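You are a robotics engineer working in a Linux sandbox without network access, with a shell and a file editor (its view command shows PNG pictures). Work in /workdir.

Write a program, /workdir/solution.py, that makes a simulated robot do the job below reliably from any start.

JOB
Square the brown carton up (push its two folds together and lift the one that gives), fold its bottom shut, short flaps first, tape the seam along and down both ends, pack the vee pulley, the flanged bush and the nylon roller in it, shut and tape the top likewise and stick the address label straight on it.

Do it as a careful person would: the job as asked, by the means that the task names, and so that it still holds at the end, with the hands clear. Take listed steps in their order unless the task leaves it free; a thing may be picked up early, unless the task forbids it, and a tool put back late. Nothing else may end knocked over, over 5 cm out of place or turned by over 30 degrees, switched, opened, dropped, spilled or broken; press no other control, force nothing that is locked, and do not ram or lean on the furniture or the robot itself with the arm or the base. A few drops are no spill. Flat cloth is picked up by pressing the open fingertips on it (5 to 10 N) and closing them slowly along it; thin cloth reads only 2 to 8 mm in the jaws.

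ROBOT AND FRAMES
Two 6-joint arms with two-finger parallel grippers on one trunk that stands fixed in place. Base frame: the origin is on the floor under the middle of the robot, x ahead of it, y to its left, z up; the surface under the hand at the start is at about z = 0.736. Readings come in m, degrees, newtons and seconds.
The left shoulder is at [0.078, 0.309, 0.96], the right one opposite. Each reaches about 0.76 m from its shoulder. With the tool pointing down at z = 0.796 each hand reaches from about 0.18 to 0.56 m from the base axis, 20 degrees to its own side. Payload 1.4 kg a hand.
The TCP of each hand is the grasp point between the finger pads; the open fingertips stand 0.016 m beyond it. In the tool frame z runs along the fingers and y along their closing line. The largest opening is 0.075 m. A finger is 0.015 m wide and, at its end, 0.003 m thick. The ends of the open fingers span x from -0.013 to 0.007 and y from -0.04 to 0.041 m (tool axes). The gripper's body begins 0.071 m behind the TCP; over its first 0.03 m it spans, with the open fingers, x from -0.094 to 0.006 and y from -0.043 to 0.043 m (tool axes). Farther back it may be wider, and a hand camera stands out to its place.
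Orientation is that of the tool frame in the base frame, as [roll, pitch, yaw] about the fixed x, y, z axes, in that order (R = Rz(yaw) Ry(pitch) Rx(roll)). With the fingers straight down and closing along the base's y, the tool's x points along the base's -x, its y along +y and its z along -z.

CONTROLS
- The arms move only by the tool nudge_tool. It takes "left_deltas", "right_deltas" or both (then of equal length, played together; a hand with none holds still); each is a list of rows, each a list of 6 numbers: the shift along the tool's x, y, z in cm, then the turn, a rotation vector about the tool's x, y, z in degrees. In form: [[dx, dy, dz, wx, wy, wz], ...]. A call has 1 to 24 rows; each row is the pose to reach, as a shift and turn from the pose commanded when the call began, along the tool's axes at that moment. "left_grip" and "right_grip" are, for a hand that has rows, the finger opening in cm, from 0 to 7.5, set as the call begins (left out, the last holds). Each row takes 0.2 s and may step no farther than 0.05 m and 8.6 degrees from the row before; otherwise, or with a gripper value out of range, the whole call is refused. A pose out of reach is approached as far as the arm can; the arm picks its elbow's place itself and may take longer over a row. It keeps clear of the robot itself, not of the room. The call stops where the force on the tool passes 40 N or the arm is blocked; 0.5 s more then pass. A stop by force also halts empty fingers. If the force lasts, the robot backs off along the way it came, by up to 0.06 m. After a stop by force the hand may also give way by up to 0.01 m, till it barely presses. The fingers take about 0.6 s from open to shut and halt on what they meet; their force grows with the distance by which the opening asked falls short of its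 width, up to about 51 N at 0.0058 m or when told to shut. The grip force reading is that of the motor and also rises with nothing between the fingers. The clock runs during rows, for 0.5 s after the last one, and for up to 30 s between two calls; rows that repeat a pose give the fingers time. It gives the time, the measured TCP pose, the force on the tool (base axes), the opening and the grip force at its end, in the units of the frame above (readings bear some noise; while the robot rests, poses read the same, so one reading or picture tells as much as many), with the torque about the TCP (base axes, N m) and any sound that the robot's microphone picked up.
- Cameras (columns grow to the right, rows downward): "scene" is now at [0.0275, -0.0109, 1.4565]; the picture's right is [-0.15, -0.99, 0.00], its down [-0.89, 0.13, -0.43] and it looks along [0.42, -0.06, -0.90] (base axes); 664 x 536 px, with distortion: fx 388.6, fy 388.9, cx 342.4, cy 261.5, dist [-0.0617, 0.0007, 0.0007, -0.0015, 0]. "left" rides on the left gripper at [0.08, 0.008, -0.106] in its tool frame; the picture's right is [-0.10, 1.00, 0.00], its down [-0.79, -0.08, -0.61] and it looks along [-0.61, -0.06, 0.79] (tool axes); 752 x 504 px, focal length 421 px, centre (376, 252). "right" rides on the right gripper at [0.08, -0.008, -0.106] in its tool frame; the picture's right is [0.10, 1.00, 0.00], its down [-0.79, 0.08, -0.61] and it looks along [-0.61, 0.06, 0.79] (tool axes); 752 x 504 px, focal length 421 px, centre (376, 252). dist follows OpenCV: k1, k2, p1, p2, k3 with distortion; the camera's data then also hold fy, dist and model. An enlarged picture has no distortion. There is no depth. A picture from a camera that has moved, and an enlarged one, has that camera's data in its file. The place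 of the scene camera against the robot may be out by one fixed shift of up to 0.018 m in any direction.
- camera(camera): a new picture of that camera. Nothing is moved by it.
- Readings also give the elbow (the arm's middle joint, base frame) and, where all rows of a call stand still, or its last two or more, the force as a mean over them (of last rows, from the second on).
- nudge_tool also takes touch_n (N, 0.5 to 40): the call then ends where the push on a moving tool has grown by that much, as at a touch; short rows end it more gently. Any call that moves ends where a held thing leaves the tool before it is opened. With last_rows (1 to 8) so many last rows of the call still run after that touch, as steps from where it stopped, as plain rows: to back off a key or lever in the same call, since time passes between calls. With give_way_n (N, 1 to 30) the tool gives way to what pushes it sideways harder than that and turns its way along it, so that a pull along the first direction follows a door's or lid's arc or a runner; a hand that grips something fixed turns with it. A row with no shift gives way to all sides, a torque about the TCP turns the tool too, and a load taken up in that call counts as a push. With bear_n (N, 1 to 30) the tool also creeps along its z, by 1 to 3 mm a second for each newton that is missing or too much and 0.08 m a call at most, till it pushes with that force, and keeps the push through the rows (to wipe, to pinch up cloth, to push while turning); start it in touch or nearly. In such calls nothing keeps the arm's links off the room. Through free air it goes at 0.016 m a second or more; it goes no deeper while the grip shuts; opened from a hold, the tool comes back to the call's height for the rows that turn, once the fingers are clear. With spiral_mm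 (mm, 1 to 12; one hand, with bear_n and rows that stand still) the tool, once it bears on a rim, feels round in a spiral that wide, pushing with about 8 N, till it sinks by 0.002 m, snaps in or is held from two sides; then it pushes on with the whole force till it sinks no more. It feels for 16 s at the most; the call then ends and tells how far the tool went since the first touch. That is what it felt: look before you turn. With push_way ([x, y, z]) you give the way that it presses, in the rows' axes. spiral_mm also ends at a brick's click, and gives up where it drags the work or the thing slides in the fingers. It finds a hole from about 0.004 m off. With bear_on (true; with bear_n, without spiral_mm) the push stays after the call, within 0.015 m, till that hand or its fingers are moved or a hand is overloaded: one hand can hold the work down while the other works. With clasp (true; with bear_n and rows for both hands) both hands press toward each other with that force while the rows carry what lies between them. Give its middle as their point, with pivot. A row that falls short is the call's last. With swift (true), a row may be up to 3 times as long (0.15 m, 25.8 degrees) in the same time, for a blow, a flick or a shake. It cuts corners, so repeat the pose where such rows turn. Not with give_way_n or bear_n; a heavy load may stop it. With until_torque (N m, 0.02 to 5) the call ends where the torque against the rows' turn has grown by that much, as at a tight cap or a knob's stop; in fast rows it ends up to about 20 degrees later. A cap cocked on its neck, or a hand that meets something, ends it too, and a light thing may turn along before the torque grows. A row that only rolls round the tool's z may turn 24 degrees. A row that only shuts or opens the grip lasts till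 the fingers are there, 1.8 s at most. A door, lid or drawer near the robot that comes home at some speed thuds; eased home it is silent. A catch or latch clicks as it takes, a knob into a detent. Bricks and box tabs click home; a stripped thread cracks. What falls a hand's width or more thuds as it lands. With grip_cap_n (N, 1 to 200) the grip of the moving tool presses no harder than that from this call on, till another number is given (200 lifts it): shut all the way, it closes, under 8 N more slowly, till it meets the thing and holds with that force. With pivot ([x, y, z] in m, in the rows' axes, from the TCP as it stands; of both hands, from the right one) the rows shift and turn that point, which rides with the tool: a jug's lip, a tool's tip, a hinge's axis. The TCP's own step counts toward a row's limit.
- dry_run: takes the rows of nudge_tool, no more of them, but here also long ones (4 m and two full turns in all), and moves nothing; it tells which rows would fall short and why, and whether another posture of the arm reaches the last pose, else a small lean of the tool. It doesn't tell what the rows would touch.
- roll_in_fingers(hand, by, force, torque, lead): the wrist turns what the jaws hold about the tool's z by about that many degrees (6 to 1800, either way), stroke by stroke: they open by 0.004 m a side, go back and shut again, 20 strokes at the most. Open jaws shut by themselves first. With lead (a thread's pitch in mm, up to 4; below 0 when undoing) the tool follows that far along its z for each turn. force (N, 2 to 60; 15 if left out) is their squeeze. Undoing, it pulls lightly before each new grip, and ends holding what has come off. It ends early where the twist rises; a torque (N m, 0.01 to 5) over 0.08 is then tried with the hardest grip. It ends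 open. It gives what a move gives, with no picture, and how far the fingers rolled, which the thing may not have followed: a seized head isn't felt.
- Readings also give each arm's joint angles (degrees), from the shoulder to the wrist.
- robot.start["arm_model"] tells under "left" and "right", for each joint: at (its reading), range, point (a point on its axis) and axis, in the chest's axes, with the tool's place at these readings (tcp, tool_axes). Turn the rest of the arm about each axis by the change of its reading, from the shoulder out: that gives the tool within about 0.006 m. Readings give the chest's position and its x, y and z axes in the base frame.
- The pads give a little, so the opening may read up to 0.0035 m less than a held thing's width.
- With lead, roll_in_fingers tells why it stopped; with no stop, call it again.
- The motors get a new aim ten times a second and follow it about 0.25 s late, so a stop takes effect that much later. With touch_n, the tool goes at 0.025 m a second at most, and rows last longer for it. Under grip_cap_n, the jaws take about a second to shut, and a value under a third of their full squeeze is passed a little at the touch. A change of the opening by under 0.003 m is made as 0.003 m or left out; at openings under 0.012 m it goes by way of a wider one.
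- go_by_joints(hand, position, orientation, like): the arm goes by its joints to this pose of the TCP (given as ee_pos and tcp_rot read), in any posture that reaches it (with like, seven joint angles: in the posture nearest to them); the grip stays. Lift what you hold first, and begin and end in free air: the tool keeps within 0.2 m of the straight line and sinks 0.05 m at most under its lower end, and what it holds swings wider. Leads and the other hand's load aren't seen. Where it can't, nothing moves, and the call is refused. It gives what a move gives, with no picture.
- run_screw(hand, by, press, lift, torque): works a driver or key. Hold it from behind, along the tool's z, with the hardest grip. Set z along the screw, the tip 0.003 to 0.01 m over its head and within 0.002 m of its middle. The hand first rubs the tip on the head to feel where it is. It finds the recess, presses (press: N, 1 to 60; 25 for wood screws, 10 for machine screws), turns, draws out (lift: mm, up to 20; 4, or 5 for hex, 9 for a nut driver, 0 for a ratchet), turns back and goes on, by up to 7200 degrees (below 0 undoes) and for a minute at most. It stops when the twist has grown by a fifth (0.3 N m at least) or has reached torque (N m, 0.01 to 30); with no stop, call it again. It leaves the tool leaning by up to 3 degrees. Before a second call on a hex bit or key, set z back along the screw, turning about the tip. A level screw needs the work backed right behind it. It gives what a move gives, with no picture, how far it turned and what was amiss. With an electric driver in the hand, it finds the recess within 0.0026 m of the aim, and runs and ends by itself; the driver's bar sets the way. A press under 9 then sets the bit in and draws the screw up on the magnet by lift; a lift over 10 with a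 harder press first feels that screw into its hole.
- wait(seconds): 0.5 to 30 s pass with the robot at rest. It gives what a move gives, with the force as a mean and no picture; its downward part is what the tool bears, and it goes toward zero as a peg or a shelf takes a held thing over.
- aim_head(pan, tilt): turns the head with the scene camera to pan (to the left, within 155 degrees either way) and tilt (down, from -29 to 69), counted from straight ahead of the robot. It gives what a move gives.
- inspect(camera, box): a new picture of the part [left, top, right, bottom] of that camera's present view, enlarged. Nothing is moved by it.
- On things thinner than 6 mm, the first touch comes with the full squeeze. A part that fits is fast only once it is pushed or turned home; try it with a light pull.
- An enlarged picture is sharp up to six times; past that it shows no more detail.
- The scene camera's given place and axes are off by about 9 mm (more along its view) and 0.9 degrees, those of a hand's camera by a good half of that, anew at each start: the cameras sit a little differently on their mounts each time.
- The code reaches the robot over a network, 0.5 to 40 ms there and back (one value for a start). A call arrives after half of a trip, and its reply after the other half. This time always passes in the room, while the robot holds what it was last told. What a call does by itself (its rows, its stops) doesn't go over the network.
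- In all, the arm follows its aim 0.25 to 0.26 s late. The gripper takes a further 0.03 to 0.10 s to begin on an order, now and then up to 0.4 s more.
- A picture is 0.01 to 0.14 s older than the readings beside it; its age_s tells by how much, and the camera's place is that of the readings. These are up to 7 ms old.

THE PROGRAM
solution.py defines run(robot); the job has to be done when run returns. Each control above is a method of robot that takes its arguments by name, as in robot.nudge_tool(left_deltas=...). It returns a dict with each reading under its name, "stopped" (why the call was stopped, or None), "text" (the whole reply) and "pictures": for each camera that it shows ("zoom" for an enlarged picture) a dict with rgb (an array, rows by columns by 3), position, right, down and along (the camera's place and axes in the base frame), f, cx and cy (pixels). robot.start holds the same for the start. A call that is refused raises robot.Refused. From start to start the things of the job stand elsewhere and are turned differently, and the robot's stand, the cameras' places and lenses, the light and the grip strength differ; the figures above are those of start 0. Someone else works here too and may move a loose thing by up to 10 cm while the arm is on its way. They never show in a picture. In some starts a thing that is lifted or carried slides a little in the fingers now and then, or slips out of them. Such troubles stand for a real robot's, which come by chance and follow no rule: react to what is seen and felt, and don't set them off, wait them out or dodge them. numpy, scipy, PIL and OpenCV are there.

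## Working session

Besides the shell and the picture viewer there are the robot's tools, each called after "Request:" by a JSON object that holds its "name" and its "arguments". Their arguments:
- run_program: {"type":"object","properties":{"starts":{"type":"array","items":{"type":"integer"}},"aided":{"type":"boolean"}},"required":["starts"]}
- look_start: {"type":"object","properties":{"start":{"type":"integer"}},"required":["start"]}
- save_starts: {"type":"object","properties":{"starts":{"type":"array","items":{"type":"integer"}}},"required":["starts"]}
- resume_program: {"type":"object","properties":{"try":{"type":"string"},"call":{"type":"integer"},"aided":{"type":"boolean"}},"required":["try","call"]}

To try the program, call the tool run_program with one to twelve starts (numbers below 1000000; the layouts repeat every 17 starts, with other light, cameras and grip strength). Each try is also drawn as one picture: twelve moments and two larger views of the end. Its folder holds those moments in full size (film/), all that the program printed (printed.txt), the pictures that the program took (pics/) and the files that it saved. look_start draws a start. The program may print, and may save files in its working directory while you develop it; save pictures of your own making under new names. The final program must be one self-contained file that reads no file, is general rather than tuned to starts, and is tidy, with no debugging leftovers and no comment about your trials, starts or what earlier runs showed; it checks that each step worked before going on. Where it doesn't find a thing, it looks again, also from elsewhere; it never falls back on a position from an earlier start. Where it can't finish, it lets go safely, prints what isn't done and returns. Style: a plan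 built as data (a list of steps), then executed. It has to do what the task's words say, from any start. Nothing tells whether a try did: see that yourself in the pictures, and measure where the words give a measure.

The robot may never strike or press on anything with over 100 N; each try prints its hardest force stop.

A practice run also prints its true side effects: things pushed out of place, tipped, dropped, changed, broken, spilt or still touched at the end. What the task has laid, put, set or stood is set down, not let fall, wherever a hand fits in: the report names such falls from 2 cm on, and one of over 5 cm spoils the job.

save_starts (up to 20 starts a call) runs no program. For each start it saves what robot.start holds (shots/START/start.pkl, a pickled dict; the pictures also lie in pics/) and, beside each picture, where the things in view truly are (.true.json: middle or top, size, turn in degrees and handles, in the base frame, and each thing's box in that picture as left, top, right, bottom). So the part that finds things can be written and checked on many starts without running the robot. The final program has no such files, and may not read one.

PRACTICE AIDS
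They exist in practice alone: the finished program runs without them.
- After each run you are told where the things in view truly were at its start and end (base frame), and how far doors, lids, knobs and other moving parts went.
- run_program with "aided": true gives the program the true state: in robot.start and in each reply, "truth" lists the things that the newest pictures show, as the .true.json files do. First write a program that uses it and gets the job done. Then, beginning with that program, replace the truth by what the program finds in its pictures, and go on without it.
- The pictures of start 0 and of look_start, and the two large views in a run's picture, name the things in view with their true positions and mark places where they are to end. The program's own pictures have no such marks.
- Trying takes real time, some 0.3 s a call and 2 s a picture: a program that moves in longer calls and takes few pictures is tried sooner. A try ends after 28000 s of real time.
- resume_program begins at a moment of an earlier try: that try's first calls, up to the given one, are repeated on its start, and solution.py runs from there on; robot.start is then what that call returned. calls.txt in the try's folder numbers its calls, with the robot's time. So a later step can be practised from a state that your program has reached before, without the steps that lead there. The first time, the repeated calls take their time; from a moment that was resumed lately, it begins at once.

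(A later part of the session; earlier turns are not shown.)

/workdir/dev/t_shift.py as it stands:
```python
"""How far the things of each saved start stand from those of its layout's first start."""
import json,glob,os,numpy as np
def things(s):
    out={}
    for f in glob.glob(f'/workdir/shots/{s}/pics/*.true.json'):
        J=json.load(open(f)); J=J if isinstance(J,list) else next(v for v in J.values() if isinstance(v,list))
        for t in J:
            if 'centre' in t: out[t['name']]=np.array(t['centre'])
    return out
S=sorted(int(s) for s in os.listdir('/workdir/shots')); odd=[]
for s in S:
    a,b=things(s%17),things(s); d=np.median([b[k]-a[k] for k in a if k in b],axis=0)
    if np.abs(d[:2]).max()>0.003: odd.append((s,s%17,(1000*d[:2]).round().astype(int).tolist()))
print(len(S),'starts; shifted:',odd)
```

Request:
{"name": "run_program", "arguments": {"starts": [49], "aided": true}}

```text
start 49: the program ran to its end; ended at 1506 s after 764 calls; force stops 0; side effects: none; picture: runs/105_start49/film.png
truly, at the start (base frame, m): brown carton middle [0.594, -0.165, 0.739], turned -57.0 degrees; vee pulley middle [0.444, -0.011, 0.751], turned 47.0 degrees; brown carton inside top [0.559, -0.188, 0.816], turned -57.0 degrees; flanged bush middle [0.492, 0.087, 0.752], turned 37.0 degrees; nylon roller middle [0.447, 0.165, 0.753], turned 145.0 degrees; address label middle [0.655, 0.068, 0.812], turned -102.0 degrees; top nut middle [0.478, 0.488, 0.744], turned 93.0 degrees; brown carton left bottom flap middle [0.509, -0.185, 0.745], turned to 0.0 degrees (shut 90.0, open 0.0); brown carton front bottom flap middle [0.522, -0.212, 0.739], turned to 0.0 degrees (shut 90.0, open 0.0); strip guide middle [0.446, 0.641,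 0.743], turned -81.0 degrees; die spring middle [0.585, 0.452, 0.762], turned -87.0 degrees; brown carton left wall middle [0.578, -0.14, 0.745], turned to 2.0 degrees (shut 90.0, open 0.0); backing plate middle [0.57, 0.572, 0.747], turned -90.0 degrees; brown carton back bottom flap middle [0.603, -0.338, 0.748], turned to 0.0 degrees (shut 90.0, open 0.0); headed punch middle [0.672, 0.521, 0.775], turned -87.0 degrees; brown carton left top flap middle [0.647, -0.095, 0.745], turned to 0.0 degrees (shut 90.0, open 0.0)
truly, at the end (base frame, m): brown carton middle [0.442, -0.141, 0.787], turned 145.0 degrees; vee pulley middle [0.539, -0.122, 0.758], turned 56.0 degrees; flanged bush middle [0.487, -0.079, 0.756], turned 29.0 degrees; nylon roller middle [0.444, -0.059, 0.76], turned 134.0 degrees; address label middle [0.501, -0.046, 0.837], turned -125.0 degrees
truly, parts that move: brown carton left bottom flap turns from 90 (shut) to 0 (open) degrees: 0 at the start, -3.5 to 159.5 on the way, 89.7 at the end; brown carton front bottom flap turns from 90 (shut) to 0 (open) degrees: 0 at the start, 0 to 90.5 on the way, 90 at the end; brown carton left wall turns from 90 (shut) to 0 (open) degrees: 2 at the start, 2 to 135 on the way, 87.5 at the end; brown carton back bottom flap turns from 90 (shut) to 0 (open) degrees: 0 at the start, -19.7 to 90.5 on the way, 90 at the end; brown carton left top flap turns from 90 (shut) to 0 (open) degrees: 0 at the start, -2.4 to 139.8 on the way, 90 at the end; brown carton front top flap turns from 90 (shut) to 0 (open) degrees: 0 at the start, -1.4 to 90.3 on the way, 90.2 at the end; brown carton back wall turns from 90 (shut) to 0 (open) degrees: 178 at the start, 45 to 178 on the way, 92.5 at the end; brown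 carton back top flap turns from 90 (shut) to 0 (open) degrees: 0 at the start, -2.1 to 90.3 on the way, 90.3 at the end
Attempt 1 to make room for the carton did not work: a thing has slipped out of the fingers.
Attempt 1 to lay the tape gun ready did not work: a thing has slipped out of the fingers.
Attempt 1 to open the top wide did not work: the flap does not stay open.
Attempt 1 to fold the top's short flaps did not work: the short flaps do not stay down.
The carton is packed, taped and labelled.
```

Request:
{"name": "save_starts", "arguments": {"starts": [69,70,71,72,73,74,75,76,77,78,79,80,81,82,83,84,85,86,87,88]}}

```text
shots/69: start.pkl, pics/000_scene.true.json, pics/000_right.true.json, pics/000_left.true.json
shots/70: start.pkl, pics/000_scene.true.json, pics/000_right.true.json, pics/000_left.true.json
shots/71: start.pkl, pics/000_scene.true.json, pics/000_right.true.json, pics/000_left.true.json
shots/72: start.pkl, pics/000_scene.true.json, pics/000_right.true.json, pics/000_left.true.json
shots/73: start.pkl, pics/000_scene.true.json, pics/000_right.true.json, pics/000_left.true.json
shots/74: start.pkl, pics/000_scene.true.json, pics/000_right.true.json, pics/000_left.true.json
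shots/75: start.pkl, pics/000_scene.true.json, pics/000_right.true.json, pics/000_left.true.json
shots/76: start.pkl, pics/000_scene.true.json, pics/000_right.true.json, pics/000_left.true.json
shots/77: start.pkl, pics/000_scene.true.json, pics/000_right.true.json, pics/000_left.true.json
shots/78: start.pkl, pics/000_scene.true.json, pics/000_right.true.json, pics/000_left.true.json
shots/79: start.pkl, pics/000_scene.true.json, pics/000_right.true.json, pics/000_left.true.json
shots/80: start.pkl, pics/000_scene.true.json, pics/000_right.true.json, pics/000_left.true.json
shots/81: start.pkl, pics/000_scene.true.json, pics/000_right.true.json, pics/000_left.true.json
shots/82: start.pkl, pics/000_scene.true.json, pics/000_right.true.json, pics/000_left.true.json
shots/83: start.pkl, pics/000_scene.true.json, pics/000_right.true.json, pics/000_left.true.json
shots/84: start.pkl, pics/000_scene.true.json, pics/000_right.true.json, pics/000_left.true.json
shots/85: start.pkl, pics/000_scene.true.json, pics/000_right.true.json, pics/000_left.true.json
shots/86: start.pkl, pics/000_scene.true.json, pics/000_right.true.json, pics/000_left.true.json
shots/87: start.pkl, pics/000_scene.true.json, pics/000_right.true.json, pics/000_left.true.json
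shots/88: start.pkl, pics/000_scene.true.json, pics/000_right.true.json, pics/000_left.true.json
```

Request:
{"name": "save_starts", "arguments": {"starts": [89,90,91,92,93,94,95,96,97,98,99,106,107,108,109,110,111,112,113,114]}}

```text
shots/89: start.pkl, pics/000_scene.true.json, pics/000_right.true.json, pics/000_left.true.json
shots/90: start.pkl, pics/000_scene.true.json, pics/000_right.true.json, pics/000_left.true.json
shots/91: start.pkl, pics/000_scene.true.json, pics/000_right.true.json, pics/000_left.true.json
shots/92: start.pkl, pics/000_scene.true.json, pics/000_right.true.json, pics/000_left.true.json
shots/93: start.pkl, pics/000_scene.true.json, pics/000_right.true.json, pics/000_left.true.json
shots/94: start.pkl, pics/000_scene.true.json, pics/000_right.true.json, pics/000_left.true.json
shots/95: start.pkl, pics/000_scene.true.json, pics/000_right.true.json, pics/000_left.true.json
shots/96: start.pkl, pics/000_scene.true.json, pics/000_right.true.json, pics/000_left.true.json
shots/97: start.pkl, pics/000_scene.true.json, pics/000_right.true.json, pics/000_left.true.json
shots/98: start.pkl, pics/000_scene.true.json, pics/000_right.true.json, pics/000_left.true.json
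shots/99: start.pkl, pics/000_scene.true.json, pics/000_right.true.json, pics/000_left.true.json
shots/106: start.pkl, pics/000_scene.true.json, pics/000_right.true.json, pics/000_left.true.json
shots/107: start.pkl, pics/000_scene.true.json, pics/000_right.true.json, pics/000_left.true.json
shots/108: start.pkl, pics/000_scene.true.json, pics/000_right.true.json, pics/000_left.true.json
shots/109: start.pkl, pics/000_scene.true.json, pics/000_right.true.json, pics/000_left.true.json
shots/110: start.pkl, pics/000_scene.true.json, pics/000_right.true.json, pics/000_left.true.json
shots/111: start.pkl, pics/000_scene.true.json, pics/000_right.true.json, pics/000_left.true.json
shots/112: start.pkl, pics/000_scene.true.json, pics/000_right.true.json, pics/000_left.true.json
shots/113: start.pkl, pics/000_scene.true.json, pics/000_right.true.json, pics/000_left.true.json
shots/114: start.pkl, pics/000_scene.true.json, pics/000_right.true.json, pics/000_left.true.json
```

Request:
{"name": "save_starts", "arguments": {"starts": [115,116,117,118,119,120,121,122,123,124,125,126,127,128,129,130,131,132,133,134]}}

```text
shots/115: start.pkl, pics/000_scene.true.json, pics/000_right.true.json, pics/000_left.true.json
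shots/116: start.pkl, pics/000_scene.true.json, pics/000_right.true.json, pics/000_left.true.json
shots/117: start.pkl, pics/000_scene.true.json, pics/000_right.true.json, pics/000_left.true.json
shots/118: start.pkl, pics/000_scene.true.json, pics/000_right.true.json, pics/000_left.true.json
shots/119: start.pkl, pics/000_scene.true.json, pics/000_right.true.json, pics/000_left.true.json
shots/120: start.pkl, pics/000_scene.true.json, pics/000_right.true.json, pics/000_left.true.json
shots/121: start.pkl, pics/000_scene.true.json, pics/000_right.true.json, pics/000_left.true.json
shots/122: start.pkl, pics/000_scene.true.json, pics/000_right.true.json, pics/000_left.true.json
shots/123: start.pkl, pics/000_scene.true.json, pics/000_right.true.json, pics/000_left.true.json
shots/124: start.pkl, pics/000_scene.true.json, pics/000_right.true.json, pics/000_left.true.json
shots/125: start.pkl, pics/000_scene.true.json, pics/000_right.true.json, pics/000_left.true.json
shots/126: start.pkl, pics/000_scene.true.json, pics/000_right.true.json, pics/000_left.true.json
shots/127: start.pkl, pics/000_scene.true.json, pics/000_right.true.json, pics/000_left.true.json
shots/128: start.pkl, pics/000_scene.true.json, pics/000_right.true.json, pics/000_left.true.json
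shots/129: start.pkl, pics/000_scene.true.json, pics/000_right.true.json, pics/000_left.true.json
shots/130: start.pkl, pics/000_scene.true.json, pics/000_right.true.json, pics/000_left.true.json
shots/131: start.pkl, pics/000_scene.true.json, pics/000_right.true.json, pics/000_left.true.json
shots/132: start.pkl, pics/000_scene.true.json, pics/000_right.true.json, pics/000_left.true.json
shots/133: start.pkl, pics/000_scene.true.json, pics/000_right.true.json, pics/000_left.true.json
shots/134: start.pkl, pics/000_scene.true.json, pics/000_right.true.json, pics/000_left.true.json
```

Request:
{"name": "save_starts", "arguments": {"starts": [135,136,137,138,139,140,141,142,143,144,145,146,147,148,149,150,151,152,153,154]}}

```text
shots/135: start.pkl, pics/000_scene.true.json, pics/000_right.true.json, pics/000_left.true.json
shots/136: start.pkl, pics/000_scene.true.json, pics/000_right.true.json, pics/000_left.true.json
shots/137: start.pkl, pics/000_scene.true.json, pics/000_right.true.json, pics/000_left.true.json
shots/138: start.pkl, pics/000_scene.true.json, pics/000_right.true.json, pics/000_left.true.json
shots/139: start.pkl, pics/000_scene.true.json, pics/000_right.true.json, pics/000_left.true.json
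shots/140: start.pkl, pics/000_scene.true.json, pics/000_right.true.json, pics/000_left.true.json
shots/141: start.pkl, pics/000_scene.true.json, pics/000_right.true.json, pics/000_left.true.json
shots/142: start.pkl, pics/000_scene.true.json, pics/000_right.true.json, pics/000_left.true.json
shots/143: start.pkl, pics/000_scene.true.json, pics/000_right.true.json, pics/000_left.true.json
shots/144: start.pkl, pics/000_scene.true.json, pics/000_right.true.json, pics/000_left.true.json
shots/145: start.pkl, pics/000_scene.true.json, pics/000_right.true.json, pics/000_left.true.json
shots/146: start.pkl, pics/000_scene.true.json, pics/000_right.true.json, pics/000_left.true.json
shots/147: start.pkl, pics/000_scene.true.json, pics/000_right.true.json, pics/000_left.true.json
shots/148: start.pkl, pics/000_scene.true.json, pics/000_right.true.json, pics/000_left.true.json
shots/149: start.pkl, pics/000_scene.true.json, pics/000_right.true.json, pics/000_left.true.json
shots/150: start.pkl, pics/000_scene.true.json, pics/000_right.true.json, pics/000_left.true.json
shots/151: start.pkl, pics/000_scene.true.json, pics/000_right.true.json, pics/000_left.true.json
shots/152: start.pkl, pics/000_scene.true.json, pics/000_right.true.json, pics/000_left.true.json
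shots/153: start.pkl, pics/000_scene.true.json, pics/000_right.true.json, pics/000_left.true.json
shots/154: start.pkl, pics/000_scene.true.json, pics/000_right.true.json, pics/000_left.true.json
```

Request:
{"name": "save_starts", "arguments": {"starts": [155,156,157,158,159,160,161,162,163,164,165,166,167,168,169,170,171,172,173,174]}}

```text
shots/155: start.pkl, pics/000_scene.true.json, pics/000_right.true.json, pics/000_left.true.json
shots/156: start.pkl, pics/000_scene.true.json, pics/000_right.true.json, pics/000_left.true.json
shots/157: start.pkl, pics/000_scene.true.json, pics/000_right.true.json, pics/000_left.true.json
shots/158: start.pkl, pics/000_scene.true.json, pics/000_right.true.json, pics/000_left.true.json
shots/159: start.pkl, pics/000_scene.true.json, pics/000_right.true.json, pics/000_left.true.json
shots/160: start.pkl, pics/000_scene.true.json, pics/000_right.true.json, pics/000_left.true.json
shots/161: start.pkl, pics/000_scene.true.json, pics/000_right.true.json, pics/000_left.true.json
shots/162: start.pkl, pics/000_scene.true.json, pics/000_right.true.json, pics/000_left.true.json
shots/163: start.pkl, pics/000_scene.true.json, pics/000_right.true.json, pics/000_left.true.json
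shots/164: start.pkl, pics/000_scene.true.json, pics/000_right.true.json, pics/000_left.true.json
shots/165: start.pkl, pics/000_scene.true.json, pics/000_right.true.json, pics/000_left.true.json
shots/166: start.pkl, pics/000_scene.true.json, pics/000_right.true.json, pics/000_left.true.json
shots/167: start.pkl, pics/000_scene.true.json, pics/000_right.true.json, pics/000_left.true.json
shots/168: start.pkl, pics/000_scene.true.json, pics/000_right.true.json, pics/000_left.true.json
shots/169: start.pkl, pics/000_scene.true.json, pics/000_right.true.json, pics/000_left.true.json
shots/170: start.pkl, pics/000_scene.true.json, pics/000_right.true.json, pics/000_left.true.json
shots/171: start.pkl, pics/000_scene.true.json, pics/000_right.true.json, pics/000_left.true.json
shots/172: start.pkl, pics/000_scene.true.json, pics/000_right.true.json, pics/000_left.true.json
shots/173: start.pkl, pics/000_scene.true.json, pics/000_right.true.json, pics/000_left.true.json
shots/174: start.pkl, pics/000_scene.true.json, pics/000_right.true.json, pics/000_left.true.json
```

```bash
cd /workdir && python dev/t_shift.py
```

```text
137 starts; shifted: [(49, 15, [100, 5]), (112, 10, [86, 89]), (114, 12, [-47, -52]), (129, 10, [103, 101]), (134, 15, [100, 5])]
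```

```bash
cd /workdir && ls && ls src dev && wc -l src/* && head -c 1500 solution.py
```

```text
dev
final_v1.py
final_v2.py
my
pics
runs
shots
solution.py
src
src_097
start0
dev:
aid.py
all.txt
build.py
cam.py
debug.py
descents.py
devtools.py
dry.py
dry_extra.py
dry_label.py
dryall.sh
ed.py
fake.py
flaps.py
grain.py
gun.py
kin.py
lay.py
mk.py
model.py
motion.py
off.py
old
pack.py
say.sh
sheet.py
space.py
sum.sh
t_a.py
t_brown.py
t_cal.py
t_cal2.py
t_clasp.py
t_corner.py
t_crease.py
t_label.py
t_left.py
t_look.py
t_moved.py
t_near.py
t_open.py
t_place.py
t_reach.py
t_rolled.py
t_see.py
t_see2.py
t_shift.py
t_tape.py
t_tapecol.py
t_tips.py
t_tuck.py
t_x.py
tapes.py
tile.py
turnover.py
x6.py

src:
cam.py
eyes.py
flaps.py
flat.py
job.py
kin.py
label.py
motion.py
pack.py
plan.py
survey.py
tape.py
things.py
turn.py
   130 src/cam.py
   168 src/eyes.py
   197 src/flaps.py
   192 src/flat.py
   193 src/job.py
   399 src/kin.py
   101 src/label.py
   219 src/motion.py
   135 src/pack.py
    63 src/plan.py
   110 src/survey.py
   219 src/tape.py
   184 src/things.py
   107 src/turn.py
  2417 total
"""Square up, tape, pack, shut and label a carton with two arms.

The job is the list PLAN at the end of this file. Each step finds its things in the pictures, plans the arms' ways, acts and
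checks the outcome. After a step that has not worked the hands clear the table, and the step is tried again.
Lengths are in metres, angles in degrees and forces in newtons.
"""

import copy
import re

import cv2
import numpy as np
from scipy.optimize import least_squares, minimize
from scipy.sparse.csgraph import dijkstra
from scipy.spatial.transform import Rotation as Rot

# ---------------------------------------------------------------- geometry

EX, EY, UP = np.eye(3)
EZ = UP
TCP, TIP = np.zeros(3), np.array([0.002, 0.0, 0.014])
CUBE = np.array([[x, y, z] for x in (-1, 1) for y in (-1, 1) for z in (-1, 1)])
RING = np.array([[np.cos(a), np.sin(a), 0] for a in np.arange(24) * np.pi / 12])


def unit(v):
    v = np.asarray(v, float)
    return v / np.linalg.norm(v)


def cos(deg):
    return np.cos(np.radians(deg))


def sin(deg):
    return np.sin(np.radians(deg))


def heading(deg):
    return np.array([cos(deg), sin(deg), 0.0])


def azimuth(v):
    return np.degrees(np.arctan2(v[1], v[0]))


def wrap(deg, period=360):
    return (deg + period / 2) % period - period / 2


def cross(a, b):
    return a[..., [1, 2, 0]] * b[..., [2, 0, 1]] - a[..., [2, 0, 1]] * b[..., [1, 2, 0]]


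def turn(axis, deg):
    """Rotation matrix about an axis."""
    x, y, z = unit(axis)
    K = np.array([[0,
```

Request:
{"name": "run_program", "arguments": {"starts": [112,114,129], "aided": true}}

```text
start 112: the program ran to its end; ended at 44 s after 62 calls; force stops 0; side effects: none; picture: runs/111_start112/film.png
truly, at the start (base frame, m): brown carton middle [0.563, -0.066, 0.735], turned -19.0 degrees; vee pulley middle [0.595, 0.166, 0.747], turned 85.0 degrees; brown carton inside top [0.549, -0.106, 0.811], turned -19.0 degrees; flanged bush middle [0.335, -0.027, 0.748], turned 74.0 degrees; nylon roller middle [0.437, 0.119, 0.749], turned -67.0 degrees; address label middle [0.491, 0.286, 0.808], turned -72.0 degrees; brown carton left bottom flap middle [0.507, -0.134, 0.741], turned to 0.0 degrees (shut 90.0, open 0.0); brown carton front bottom flap middle [0.535, -0.148, 0.735], turned to 0.0 degrees (shut 90.0, open 0.0); brown carton left wall middle [0.534, -0.056, 0.741], turned to 2.0 degrees (shut 90.0, open 0.0); punch block middle [0.148, 0.584, 0.747], turned -44.0 degrees; backing plate middle [0.057, 0.532, 0.743], turned -47.0 degrees; brown carton left top flap middle [0.561, 0.022, 0.741], turned to 0.0 degrees (shut 90.0, open 0.0); brown carton front top flap middle [0.591, 0.015, 0.735], turned to 0.0 degrees (shut 90.0, open 0.0); brown carton back bottom flap middle [0.676, -0.197, 0.744], turned to 0.0 degrees (shut 90.0, open 0.0); label feeder middle [0.523, 0.296, 0.77], turned -72.0 degrees; brown carton back wall middle [0.704, -0.115, 0.744], turned to 178.0 degrees (shut 90.0, open 0.0)
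truly, at the end (base frame, m): brown carton middle [0.563, -0.066, 0.735], turned -19.0 degrees; vee pulley middle [0.595, 0.166, 0.747], turned 85.0 degrees; nylon roller middle [0.437, 0.119, 0.749], turned -67.0 degrees; address label middle [0.491, 0.286, 0.808], turned -72.0 degrees; label feeder middle [0.523, 0.296, 0.77], turned -72.0 degrees
truly, parts that move: brown carton left bottom flap turns from 90 (shut) to 0 (open) degrees: 0 at the start, 0 to 0 on the way, 0 at the end; brown carton front bottom flap turns from 90 (shut) to 0 (open) degrees: 0 at the start, 0 to 0 on the way, 0 at the end; brown carton left wall turns from 90 (shut) to 0 (open) degrees: 2 at the start, 2 to 2 on the way, 2 at the end; brown carton left top flap turns from 90 (shut) to 0 (open) degrees: 0 at the start, 0 to 0 on the way, 0 at the end; brown carton front top flap turns from 90 (shut) to 0 (open) degrees: 0 at the start, 0 to 0 on the way, 0 at the end; brown carton back bottom flap turns from 90 (shut) to 0 (open) degrees: 0 at the start, 0 to 0 on the way, 0 at the end; brown carton back wall turns from 90 (shut) to 0 (open) degrees: 178 at the start, 178 to 178 on the way, 178 at the end
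Attempt 1 to learn where cameras and fingers are did not work: the leaflet is not to be seen.
Attempt 2 to learn where cameras and fingers are did not work: the leaflet is not to be seen.
Attempt 3 to learn where cameras and fingers are did not work: the leaflet is not to be seen.
Attempt 4 to learn where cameras and fingers are did not work: the leaflet is not to be seen.
Attempt 5 to learn where cameras and fingers are did not work: the leaflet is not to be seen.
Attempt 6 to learn where cameras and fingers are did not work: the leaflet is not to be seen.
Attempt 7 to learn where cameras and fingers are did not work: the leaflet is not to be seen.
Attempt 8 to learn where cameras and fingers are did not work: the leaflet is not to be seen.
Could not learn where cameras and fingers are: the leaflet is not to be seen.

start 114: the program ran to its end; ended at 1376 s after 674 calls; force stops 0; side effects: none; picture: runs/111_start114/film.png
truly, at the start (base frame, m): brown carton middle [0.472, -0.193, 0.733], turned -87.0 degrees; vee pulley middle [0.498, 0.153, 0.745], turned -44.0 degrees; brown carton inside top [0.43, -0.195, 0.81], turned -87.0 degrees; flanged bush middle [0.332, 0.113, 0.746], turned -139.0 degrees; nylon roller middle [0.595, -0.037, 0.747], turned 109.0 degrees; address label middle [0.587, 0.068, 0.806], turned -87.0 degrees; brown carton left bottom flap middle [0.388, -0.167, 0.739], turned to 0.0 degrees (shut 90.0, open 0.0); brown carton front bottom flap middle [0.386, -0.198, 0.733], turned to 0.0 degrees (shut 90.0, open 0.0); brown carton left wall middle [0.471, -0.163, 0.739], turned to 2.0 degrees (shut 90.0, open 0.0); brown carton back bottom flap middle [0.394, -0.347, 0.742], turned to 0.0 degrees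 (shut 90.0, open 0.0); brown carton back wall middle [0.48, -0.343, 0.742], turned to 178.0 degrees (shut 90.0, open 0.0); brown carton left top flap middle [0.553, -0.159, 0.739], turned to 0.0 degrees (shut 90.0, open 0.0); brown carton front top flap middle [0.558, -0.189, 0.733], turned to 0.0 degrees (shut 90.0, open 0.0); brown carton back top flap middle [0.566, -0.339, 0.742], turned to 0.0 degrees (shut 90.0, open 0.0); label feeder middle [0.62, 0.07, 0.769], turned -87.0 degrees; die spring middle [0.5, 0.444, 0.756], turned -87.0 degrees
truly, at the end (base frame, m): brown carton middle [0.363, -0.22, 0.781], turned 130.0 degrees; nylon roller middle [0.388, -0.139, 0.754], turned 80.0 degrees; address label middle [0.447, -0.145, 0.832], turned -138.0 degrees; brown carton front top flap middle [0.392, -0.196, 0.829], turned to 90.2 degrees (shut 90.0, open 0.0); red tape gun middle [0.527, -0.604, 0.76], turned 12.0 degrees; brown carton left top flap middle [0.463, -0.222, 0.825], turned to 89.9 degrees (shut 90.0, open 0.0); brown carton left wall middle [0.489, -0.25, 0.781], turned to 87.5 degrees (shut 90.0, open 0.0)
truly, parts that move: brown carton left bottom flap turns from 90 (shut) to 0 (open) degrees: 0 at the start, -4 to 158.7 on the way, 89.7 at the end; brown carton front bottom flap turns from 90 (shut) to 0 (open) degrees: 0 at the start, -0.3 to 90.5 on the way, 90 at the end; brown carton left wall turns from 90 (shut) to 0 (open) degrees: 2 at the start, 2 to 135 on the way, 87.5 at the end; brown carton back bottom flap turns from 90 (shut) to 0 (open) degrees: 0 at the start, -21.2 to 90.5 on the way, 90 at the end; brown carton back wall turns from 90 (shut) to 0 (open) degrees: 178 at the start, 45 to 178 on the way, 92.5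 at the end; brown carton left top flap turns from 90 (shut) to 0 (open) degrees: 0 at the start, -0.7 to 139.8 on the way, 89.9 at the end; brown carton front top flap turns from 90 (shut) to 0 (open) degrees: 0 at the start, -0.9 to 90.3 on the way, 90.2 at the end; brown carton back top flap turns from 90 (shut) to 0 (open) degrees: 0 at the start, -1.8 to 88.8 on the way, 88.8 at the end
The carton is packed, taped and labelled.

start 129: the program ran to its end; ended at 918 s after 590 calls; force stops 0; side effects: none; picture: runs/111_start129/film.png
truly, at the start (base frame, m): brown carton middle [0.563, -0.066, 0.734], turned -19.0 degrees; vee pulley middle [0.595, 0.166, 0.746], turned 85.0 degrees; brown carton inside top [0.549, -0.106, 0.811], turned -19.0 degrees; flanged bush middle [0.335, -0.027, 0.747], turned 74.0 degrees; nylon roller middle [0.437, 0.119, 0.748], turned -67.0 degrees; address label middle [0.491, 0.286, 0.807], turned -72.0 degrees; brown carton left bottom flap middle [0.507, -0.134, 0.74], turned to 0.0 degrees (shut 90.0, open 0.0); brown carton front bottom flap middle [0.535, -0.148, 0.734], turned to 0.0 degrees (shut 90.0, open 0.0); brown carton left wall middle [0.534, -0.056, 0.74], turned to 2.0 degrees (shut 90.0, open 0.0); brown carton left top flap middle [0.561, 0.022, 0.74], turned to 0.0 degrees (shut 90.0, open 0.0); label feeder middle [0.523, 0.296, 0.77], turned -72.0 degrees; brown carton front top flap middle [0.591, 0.015, 0.734], turned to 0.0 degrees (shut 90.0, open 0.0); brown carton back bottom flap middle [0.676, -0.197, 0.743], turned to 0.0 degrees (shut 90.0, open 0.0); brown carton back wall middle [0.704, -0.115, 0.743], turned to 178.0 degrees (shut 90.0, open 0.0); brown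 carton back top flap middle [0.733, -0.034, 0.743], turned to 0.0 degrees (shut 90.0, open 0.0)
truly, at the end (base frame, m): brown carton middle [0.563, -0.066, 0.734], turned -19.0 degrees; brown carton inside top [0.549, -0.106, 0.811], turned -19.0 degrees; flanged bush middle [0.335, -0.027, 0.747], turned 74.0 degrees; nylon roller middle [0.437, 0.119, 0.748], turned -67.0 degrees
truly, parts that move: brown carton left bottom flap turns from 90 (shut) to 0 (open) degrees: 0 at the start, 0 to 0 on the way, 0 at the end; brown carton front bottom flap turns from 90 (shut) to 0 (open) degrees: 0 at the start, 0 to 0 on the way, 0 at the end; brown carton left wall turns from 90 (shut) to 0 (open) degrees: 2 at the start, 2 to 2 on the way, 2 at the end; brown carton left top flap turns from 90 (shut) to 0 (open) degrees: 0 at the start, 0 to 0 on the way, 0 at the end; brown carton front top flap turns from 90 (shut) to 0 (open) degrees: 0 at the start, 0 to 0 on the way, 0 at the end; brown carton back bottom flap turns from 90 (shut) to 0 (open) degrees: 0 at the start, 0 to 0 on the way, 0 at the end; brown carton back wall turns from 90 (shut) to 0 (open) degrees: 178 at the start, 178 to 178 on the way, 178 at the end; brown carton back top flap turns from 90 (shut) to 0 (open) degrees: 0 at the start, 0 to 0 on the way, 0 at the end
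Attempt 1 to learn where cameras and fingers are did not work: the left camera does not recognise the table.
Attempt 2 to learn where cameras and fingers are did not work: the left camera does not recognise the table.
Attempt 3 to learn where cameras and fingers are did not work: the left camera does not recognise the table.
Attempt 4 to learn where cameras and fingers are did not work: the left camera does not recognise the table.
Attempt 5 to learn where cameras and fingers are did not work: the left camera does not recognise the table.
Attempt 6 to learn where cameras and fingers are did not work: the left camera does not recognise the table.
Attempt 7 to learn where cameras and fingers are did not work: the left camera does not recognise the table.
Attempt 8 to learn where cameras and fingers are did not work: the right camera does not recognise the table.
Could not learn where cameras and fingers are: the right camera does not recognise the table.
```

View /workdir/runs/111_start112/film.png

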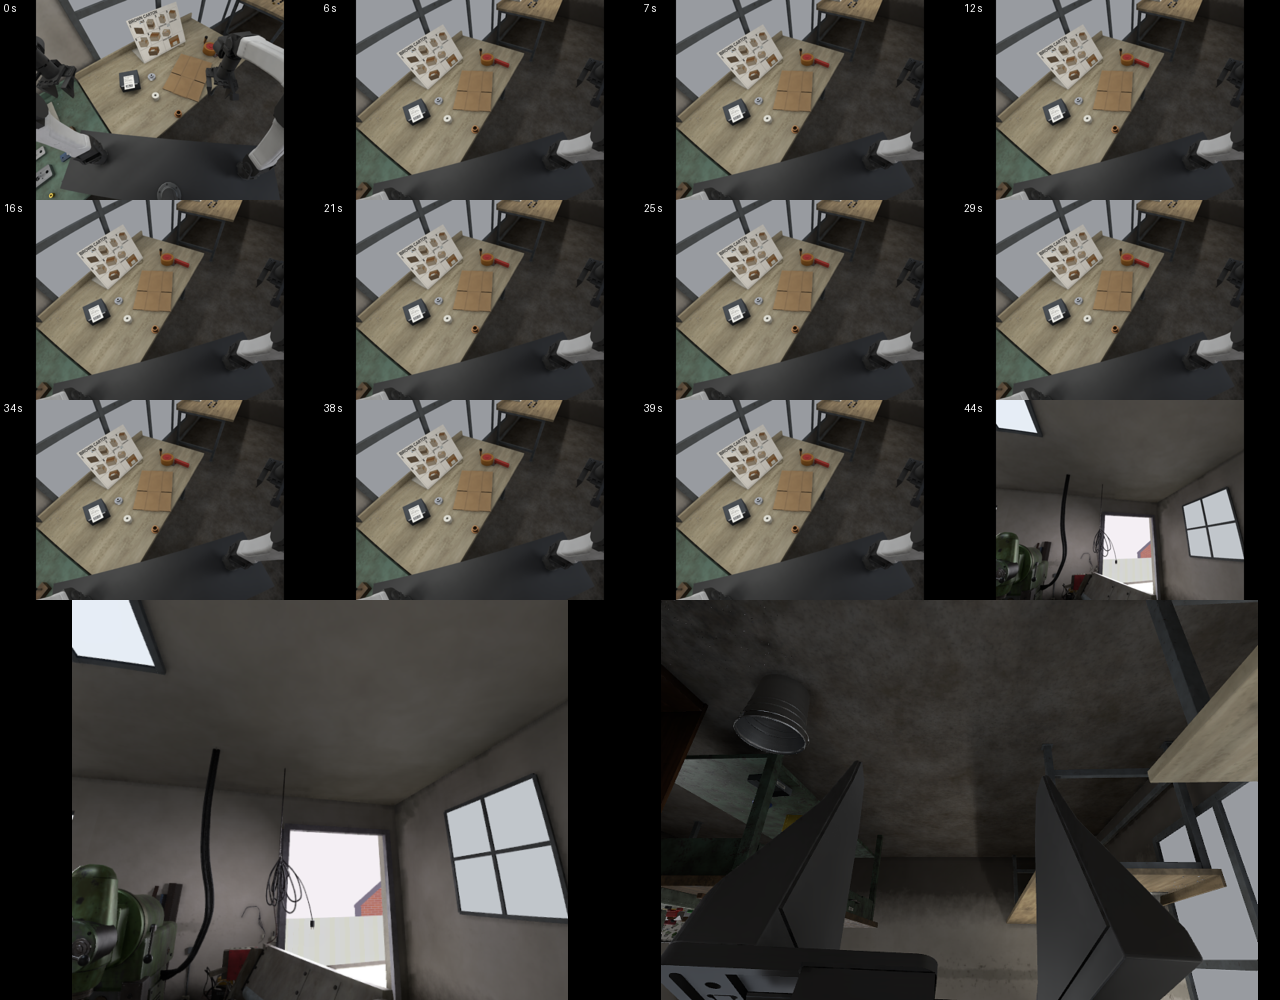

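```bash
cd /workdir && cat src/survey.py src/eyes.py
```

```text
# ---------------------------------------------------------------- looking round

VIEWPOINTS = {
    "left": [
        [-30, -15, 140, 40, 30, 65], [10, 40, 65, 75, 80, -85], [20, 55, 65, 55, 25, 95],
        [25, 65, 35, 75, 35, 95], [30, 35, 75, 60, 100, 100], [50, 65, 25, 65, 85, 95],
        [65, 10, 130, 0, 120, -90], [75, 10, 135, 35, 155, -105], [75, 65, 40, 65, 145, -85],
    ],
    "right": [
        [-50, 40, 70, 70, 85, -95], [-40, 40, 70, 60, 90, 80], [-20, 25, 105, 70, 25, 95],
        [0, 55, 60, 60, 155, -90], [5, 10, 130, 5, 60, 100], [15, 65, 30, 75, 55, 35],
        [20, 30, 110, 25, 160, -105], [50, 45, 55, 70, 95, -100], [70, -10, 130, 70, 135, -15],
    ],
}


def find_furniture(job):
    """Find the table's edge and the leaflet."""
    view, colours, _ = job.eyes.sight()
    chart = Chart(job.table, 0.003, x=(1.3, 0.1))

    def largest(mask, gap):
        found = chart.patches(grown(grown(view.sample(chart.points, mask.astype(np.uint8)), gap), -gap))
        if not found:
            raise Failed("the table is not as expected")
        return found[0]

    job.edge = cv2.convexHull(largest(colours.wood & (colours.light > -0.4), -3)[:, :2].astype(np.float32))[:, 0]
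    paper = (colours.light > 0.12) & (colours.warmth < -0.04) & (colours.warmth > -0.25)
    rim = largest(grown(grown(solid(paper), -4), 4), 2)
    front = rim[rim[:, 0] < rim[:, 0].min() + 0.15]
    fit = Fit(view, view.outline([rim]) > 0, colours.wood)
    guess = Leaflet([front[:, 0].min() + 0.02, (front[:, 1].min() + front[:, 1].max()) / 2, job.table])
    leaflet = job.accept("leaflet", fit, fit.best(guess.moved, [0.02, 0.02, 8]), 0.3)
    job.drawings = [view.place + view.ray(rim[:, 0]) for rim in rims((colours.warmth > 0.1) & view.outline(leaflet.hulls()))]


def calibrate(job):
    """Show the table to both hands' cameras in several postures, to learn where cameras, fingers and table truly are."""
    rig, eyes = job.rig, job.eyes
    job.park()
    eyes.aim(job.table)
    find_furniture(job)
    chart = Chart(job.table)
    above = np.zeros(chart.points.shape, np.uint8)
    for y in (0.1, -0.55, -0.2):
        view = eyes.look(np.array([0.5, y, job.table]), 0.65)
        inside = view.sample(chart.points, np.ones(view.rgb.shape[:2], np.float32)) > 0.999
        above[inside] = view.sample(chart.points)[inside]
    shots = {hand: [] for hand in rig.hands}
    for hand in rig.hands:
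        for posture in VIEWPOINTS[hand.name]:
            rig.travel({hand: np.array(posture, float)}, job.room(sunk=-0.09), {hand: OPEN})
            rig.wait(0.5)
            shots[hand].append((hand.q, eyes.picture(hand.name)))
        rig.travel({hand: job.PARKED[hand.name]}, job.room(sunk=-0.09))
    job.table = eyes.calibrate(chart, above, shots)


@also_from_the_hands
def spot_flat_carton(job, hand=None):
    """A first guess at the flat carton, from the largest brown patch on the table."""
    view, colours, _ = job.eyes.sight(hand=hand)
    chart = Chart(job.table + 0.008, 0.003, (0.85, 0.15), (0.3, -0.8))
    patches = chart.patches(grown(grown(view.sample(chart.points, (colours.brown & ~colours.orange).astype(np.uint8)), -3), 5))
    if not patches:
        raise Failed("the carton is not to be seen")
    middle, yaw, _, _ = oblong(patches[0])
    u = heading(wrap(yaw + 90, 180) - 90)
    return Carton(middle, frame(cross(u, UP), u), Carton.FLAT)


def find_things(job):
    find_furniture(job)
    job.see_carton(spot_flat_carton(job), skew=False)
    for _ in ("in the whole picture", "enlarged"):
        job.see_gun()
        job.see_label()
    for name in PARTS:
        job.see_part(name)
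    job.gun_home = job.things["gun"]
    choose_places(job)


def choose_places(job):
    """Decide where the carton is to be squared up and where it is to stand, within both hands' reach and clear of what stays."""
    fixed = Obstacles([b for name in ("leaflet", "label", "gun") for b in job.things[name].boxes()])

    def lack(points, room):
        return np.maximum(room - fixed.gaps(points).min(axis=1), 0).max()

    def flat_cost(flat):
        sheet = [[u, 0.02, n] for u in np.linspace(-0.18, 0.18, 5) for n in np.linspace(-0.123, 0.123, 5)]
        edges = flat.centre + np.array(sheet) @ flat.axes.T
        hands = flat.centre + np.array([[-0.28, 0.07, -0.08], [-0.23, 0.07, -0.08], [0.26, 0.04, -0.08], [0.26, 0.04, 0]]) @ flat.axes.T
        return 5 * lack(edges, 0.03) + 3 * lack(hands, 0.04) + np.linalg.norm(flat.centre[:2] - [0.43, -0.22]) + 0.2 * flat.u[0]

    def upright(bearing):
        foot = (job.rig.left.arm.point[0] + 0.535 * heading(bearing)) * [1, 1, 0] + job.table * UP
        return Carton(foot, turn(UP, bearing + 5)).resting(job.table)

    def upright_cost(bearing):
        carton = upright(bearing)
        hands = carton.centre + np.array([[0.24, 0, -0.03], [0.12, 0.09, -0.06], [0, 0.13, -0.06], [-0.105, 0.1, -0.06]]) @ carton.axes.T
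        return lack(hands, 0.04) + 3 * max(0, 0.012 - job.inset(carton.fold(-1))) + 0.002 * abs(bearing + 45)

    centres = Chart(job.carton.centre[2], 0.01, (0.45, 0.405), (-0.17, -0.285)).points.reshape(-1, 3)
    flats = [Carton(centre, turn(UP, yaw) @ frame(-EX, -EY), Carton.FLAT) for centre in centres for yaw in (0, 4, 8, 12)]
    job.flat, job.upright = min(flats, key=flat_cost), upright(min(range(-53, -39), key=upright_cost))
    say("places", job.flat.centre, brief(job.upright))  #D
# ---------------------------------------------------------------- the cameras


def grain(rgb, wood):
    """The fine pattern of the wood in a picture from above, and where there is wood."""
    mask = grown(grown(Colours(rgb, wood).wood, 1), -6).astype(np.float32)
    light = np.log(rgb.sum(axis=2) + 12.0) * mask
    fine, coarse = (blur(light, sigma) / (blur(mask, sigma) + 1e-6) for sigma in (0.9, 4))
    return np.clip(fine - coarse, -0.06, 0.06) * mask, mask


def match_grain(seen, known, reach, half=18):
    """Pairs of pixels at which two pictures from above show the same piece of wood."""
    (pattern, mask), pairs, edge = seen, [], half + reach
    other, wood = (np.pad(part, edge) for part in known)
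    other += (1 - wood) * np.random.default_rng(0).normal(0, 0.012, wood.shape)
    for row, col in half + half * np.argwhere(cv2.blur(mask, (2 * half,) * 2)[half:-half:half, half:-half:half] > 0.8):
        piece = pattern[row - half:row + half, col - half:col + half]
        score = cv2.matchTemplate(other[row:row + 2 * edge, col:col + 2 * edge], piece, cv2.TM_CCOEFF_NORMED)
        _, best, _, (x, y) = cv2.minMaxLoc(score)
        if best > 0.55 and 0 < x < 2 * reach and 0 < y < 2 * reach:
            fine = [(a - c) / (2 * (a - 2 * b + c) - 1e-9) for a, b, c in (score[y, x - 1:x + 2], score[y - 1:y + 2, x])]
            pairs.append([col, row, col + x - reach + fine[0], row + y - reach + fine[1]])
    pairs = np.array(pairs).reshape(-1, 2, 2).transpose(1, 0, 2)
    if pairs.shape[1] < 12:
        return pairs[:, :0]
    agree = cv2.findHomography(pairs[0].copy(), pairs[1].copy(), cv2.RANSAC, 1.5)[1].ravel() > 0
    return pairs[:, agree & (agree.sum() >= 12)]


def tie_points(view, wood, chart, known):
    """Pixels of a hand's picture and the points of the chart that they show; none if the wood is not recognised."""
    def shifted(x):
        return view.posed(view.place + 0.02 * x[:3], tilted(4 * x[3:]) @ view.axes)

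    guess, soft = view, blur(view.rgb, 0.8)
    for reach in (50, 8, 4):
        seen, same = match_grain(grain(guess.sample(chart.points, soft), wood), known, reach)
        pixels, points = guess.pixel(chart.point(seen)), chart.point(same)
        if not len(pixels):
            break
        guess = shifted(least_squares(lambda x: np.r_[(shifted(x).pixel(points) - pixels).ravel(), x], np.zeros(6), loss="soft_l1").x)
    return pixels[::1 + len(pixels) // 40], points[::1 + len(pixels) // 40]


class Eyes:
    """The three cameras, with what is known of their true places and colours."""

    HEAD = {"pan": -15, "tilt": 55}
    FINGERTIPS = np.array([[0.004, -0.0395, 0.016], [0.004, 0.0395, 0.016]])

    def __init__(self, rig):
        self.rig, self.robot = rig, rig.robot
        self.shift, self.swing, self.mounts, self.wood, self.whole = np.zeros(3), np.eye(3), {}, {}, None
        for hand in rig.hands:
            (p, R), view = hand.arm.fk(hand.q), self.picture(hand.name)
            self.mounts[hand] = R.T @ (view.place - p), R.T @ view.axes

    def picture(self, camera):
        return View(self.robot.camera(camera=camera)["pictures"][camera])

    def aim(self, table):
        """Turn the head to the table and learn the colour of the wood."""
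        self.rig.note(self.robot.aim_head(**self.HEAD))
        self.rig.wait(0.5)
        self.whole = self.picture("scene")
        self.wood[None] = np.median(tones(self.whole.sample(Chart(table, 0.003, (0.7, 0.35), (0.28, -0.75)).points)), axis=(0, 1))

    def look(self, middle=None, size=None):
        """A picture from the head, of everything or of so many metres round a point."""
        if middle is None:
            view = self.picture("scene")
        else:
            whole, extent = self.corrected(self.whole), np.array(self.whole.rgb.shape[1::-1])
            half = extent / 2 * min(1, size * whole.K[0, 0] / ((middle - whole.place) @ whole.axes[:, 2]) / extent[0])
            at = np.clip(whole.pixel(middle), half, extent - half)
            view = View(self.robot.inspect(camera="scene", box=[int(n) for n in np.r_[at - half, at + half]])["pictures"]["zoom"])
        return self.corrected(view)

    def corrected(self, view):
        return view.posed(view.place + self.shift, self.swing @ view.axes)

    def mounted(self, view, hand, q):
        (p, R), (place, axes) = hand.arm.fk(q), self.mounts[hand]
        return view.posed(p + R @ place, R @ axes)

    def sight(self, middle=None, size=None, hand=None):
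        """A picture from the head or from a hand, its colours, and where the arms may hide something."""
        self.rig.wait(0.5)
        view = self.mounted(self.picture(hand.name), hand, hand.q) if hand else self.look(middle, size)
        arms = [b for h in self.rig.hands for b in h.balls(room=0.005 if h is hand else 0.015)]
        return view, Colours(view.rgb, self.wood[hand]), view.behind(arms)

    def fingertips(self, hand, views):
        """Where the hand's camera shows the two open fingertips: as the tops of what is dark in most pictures."""
        dark = np.median([tones(view.rgb)[..., 0] for view in views], axis=0) < self.wood[hand][0] - 0.55
        dark, found = np.argwhere(grown(grown(dark, -1), 1))[:, ::-1], []
        for expected in views[0].posed(*self.mounts[hand]).pixel(self.FINGERTIPS):
            near = dark[np.linalg.norm(dark - expected, axis=1) < 55]
            if not len(near):
                raise Failed(f"the {hand.name} camera does not show its fingers")
            top = near[:, 1].min()
            found.append([near[near[:, 1] <= top + 2, 0].mean(), top])
        return np.array(found)

    def weights(self, height, hand, q, view, pixels):
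        """A matrix for the misses in a hand's picture, which plays down what a little play in the joints explains."""
        points = self.mounted(view, hand, q).at_height(pixels, height)
        play = np.array([(self.mounted(view, hand, q + 0.3 * joint).pixel(points) - pixels).ravel() / 3 for joint in np.eye(6)])
        explained = np.linalg.solve(play @ play.T + np.eye(6), play)
        return np.vstack([np.eye(pixels.size) - play.T @ explained, explained]) / 3

    def calibrate(self, chart, above, shots):
        """Find the errors of cameras and joints from the wood that head and hands both saw. Gives the table's height."""
        known, ties, tips, stated = grain(above, self.wood[None]), [], {}, dict(self.mounts)
        for hand, taken in shots.items():
            seen = np.vstack([view.sample(chart.points)[known[1] > 0] for _, view in taken])
            self.wood[hand] = np.median(tones(seen[None, seen[:, 1] > 70])[0], axis=0)
            tips[hand] = self.fingertips(hand, [view for _, view in taken])
            found = [(hand, q, view, *tie_points(view, self.wood[hand], chart, known)) for q, view in taken]
            found = [tie for tie in found if len(tie[3])]
            if len(found) < 4:
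                raise Failed(f"the {hand.name} camera does not recognise the table")
            ties += [(*tie, self.weights(chart.corner[2], *tie[:4])) for tie in found]

        def misses(x):
            self.shift, self.swing, table = 0.012 * x[:3], tilted(0.9 * x[3:6]), chart.corner[2] + 0.007 * x[6]
            out, head = [x], self.whole.place + self.shift
            for hand, y in zip(shots, x[7:].reshape(2, -1)):
                hand.arm = hand.stated.bent(2 * y[:6], 0.3 * y[12:].reshape(6, 3))
                self.mounts[hand] = stated[hand][0] + 0.005 * y[6:9], tilted(0.5 * y[9:12]) @ stated[hand][1]
                out.append((shots[hand][0][1].posed(*self.mounts[hand]).pixel(self.FINGERTIPS) - tips[hand]).ravel() / 2)
            for hand, q, view, pixels, points, weights in ties:
                rays = (points - self.whole.place) @ self.swing.T
                out.append(weights @ (self.mounted(view, hand, q).pixel(head + rays * (table - head[2]) / rays[:, 2:]) - pixels).ravel())
            return np.concatenate(out)

        best = least_squares(misses, np.zeros(67), loss="cauchy", f_scale=3, max_nfev=25).x
        if np.median(np.abs(misses(best))) > 0.3:
            raise Failed("the cameras do not agree")
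        calib_note(self, best, misses(best), ties)  #D
        return chart.corner[2] + 0.007 * best[6]


class Fit:
    """Moves a thing's outline onto the pixels that look like it and off those that do not."""

    def __init__(self, view, like, unlike):
        self.view, self.like, self.unlike = view, like.astype(np.uint8), (unlike & ~like).astype(np.uint8)

    def score(self, thing):
        mask = self.view.outline(thing.hulls())
        return cv2.countNonZero(mask & self.like) - cv2.countNonZero(mask & self.unlike)

    def best(self, make, steps):
        """The best of the things that make(changes) gives; the search begins with changes of these sizes."""
        x = np.zeros(len(steps))
        for size in (1, -0.5, 0.2):
            options = {"initial_simplex": x + size * np.eye(len(x) + 1, len(x), -1), "xatol": 0.02, "fatol": 5, "maxfev": 80 * len(x)}
            x = minimize(lambda x: x @ x - self.score(make(x * steps)), x, method="Nelder-Mead", options=options).x
        return make(x * steps)

    def agreement(self, thing):
        """How well the pixels along the outline bear it out, from -1 to 1, and the share of the thing that is in sight."""
        mask = self.view.outline(thing.hulls()) > 0
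        inner, outer = grown(mask, -2) & ~grown(mask, -8), grown(mask, 8) & ~grown(mask, 2)
        right, wrong = (int(self.like[a].sum() + self.unlike[b].sum()) for a, b in ((inner, outer), (outer, inner)))
        return (right - wrong) / (right + wrong + 1), self.view.share(np.vstack(thing.hulls())) * self.like[mask].sum() / (mask.sum() + 1)
```

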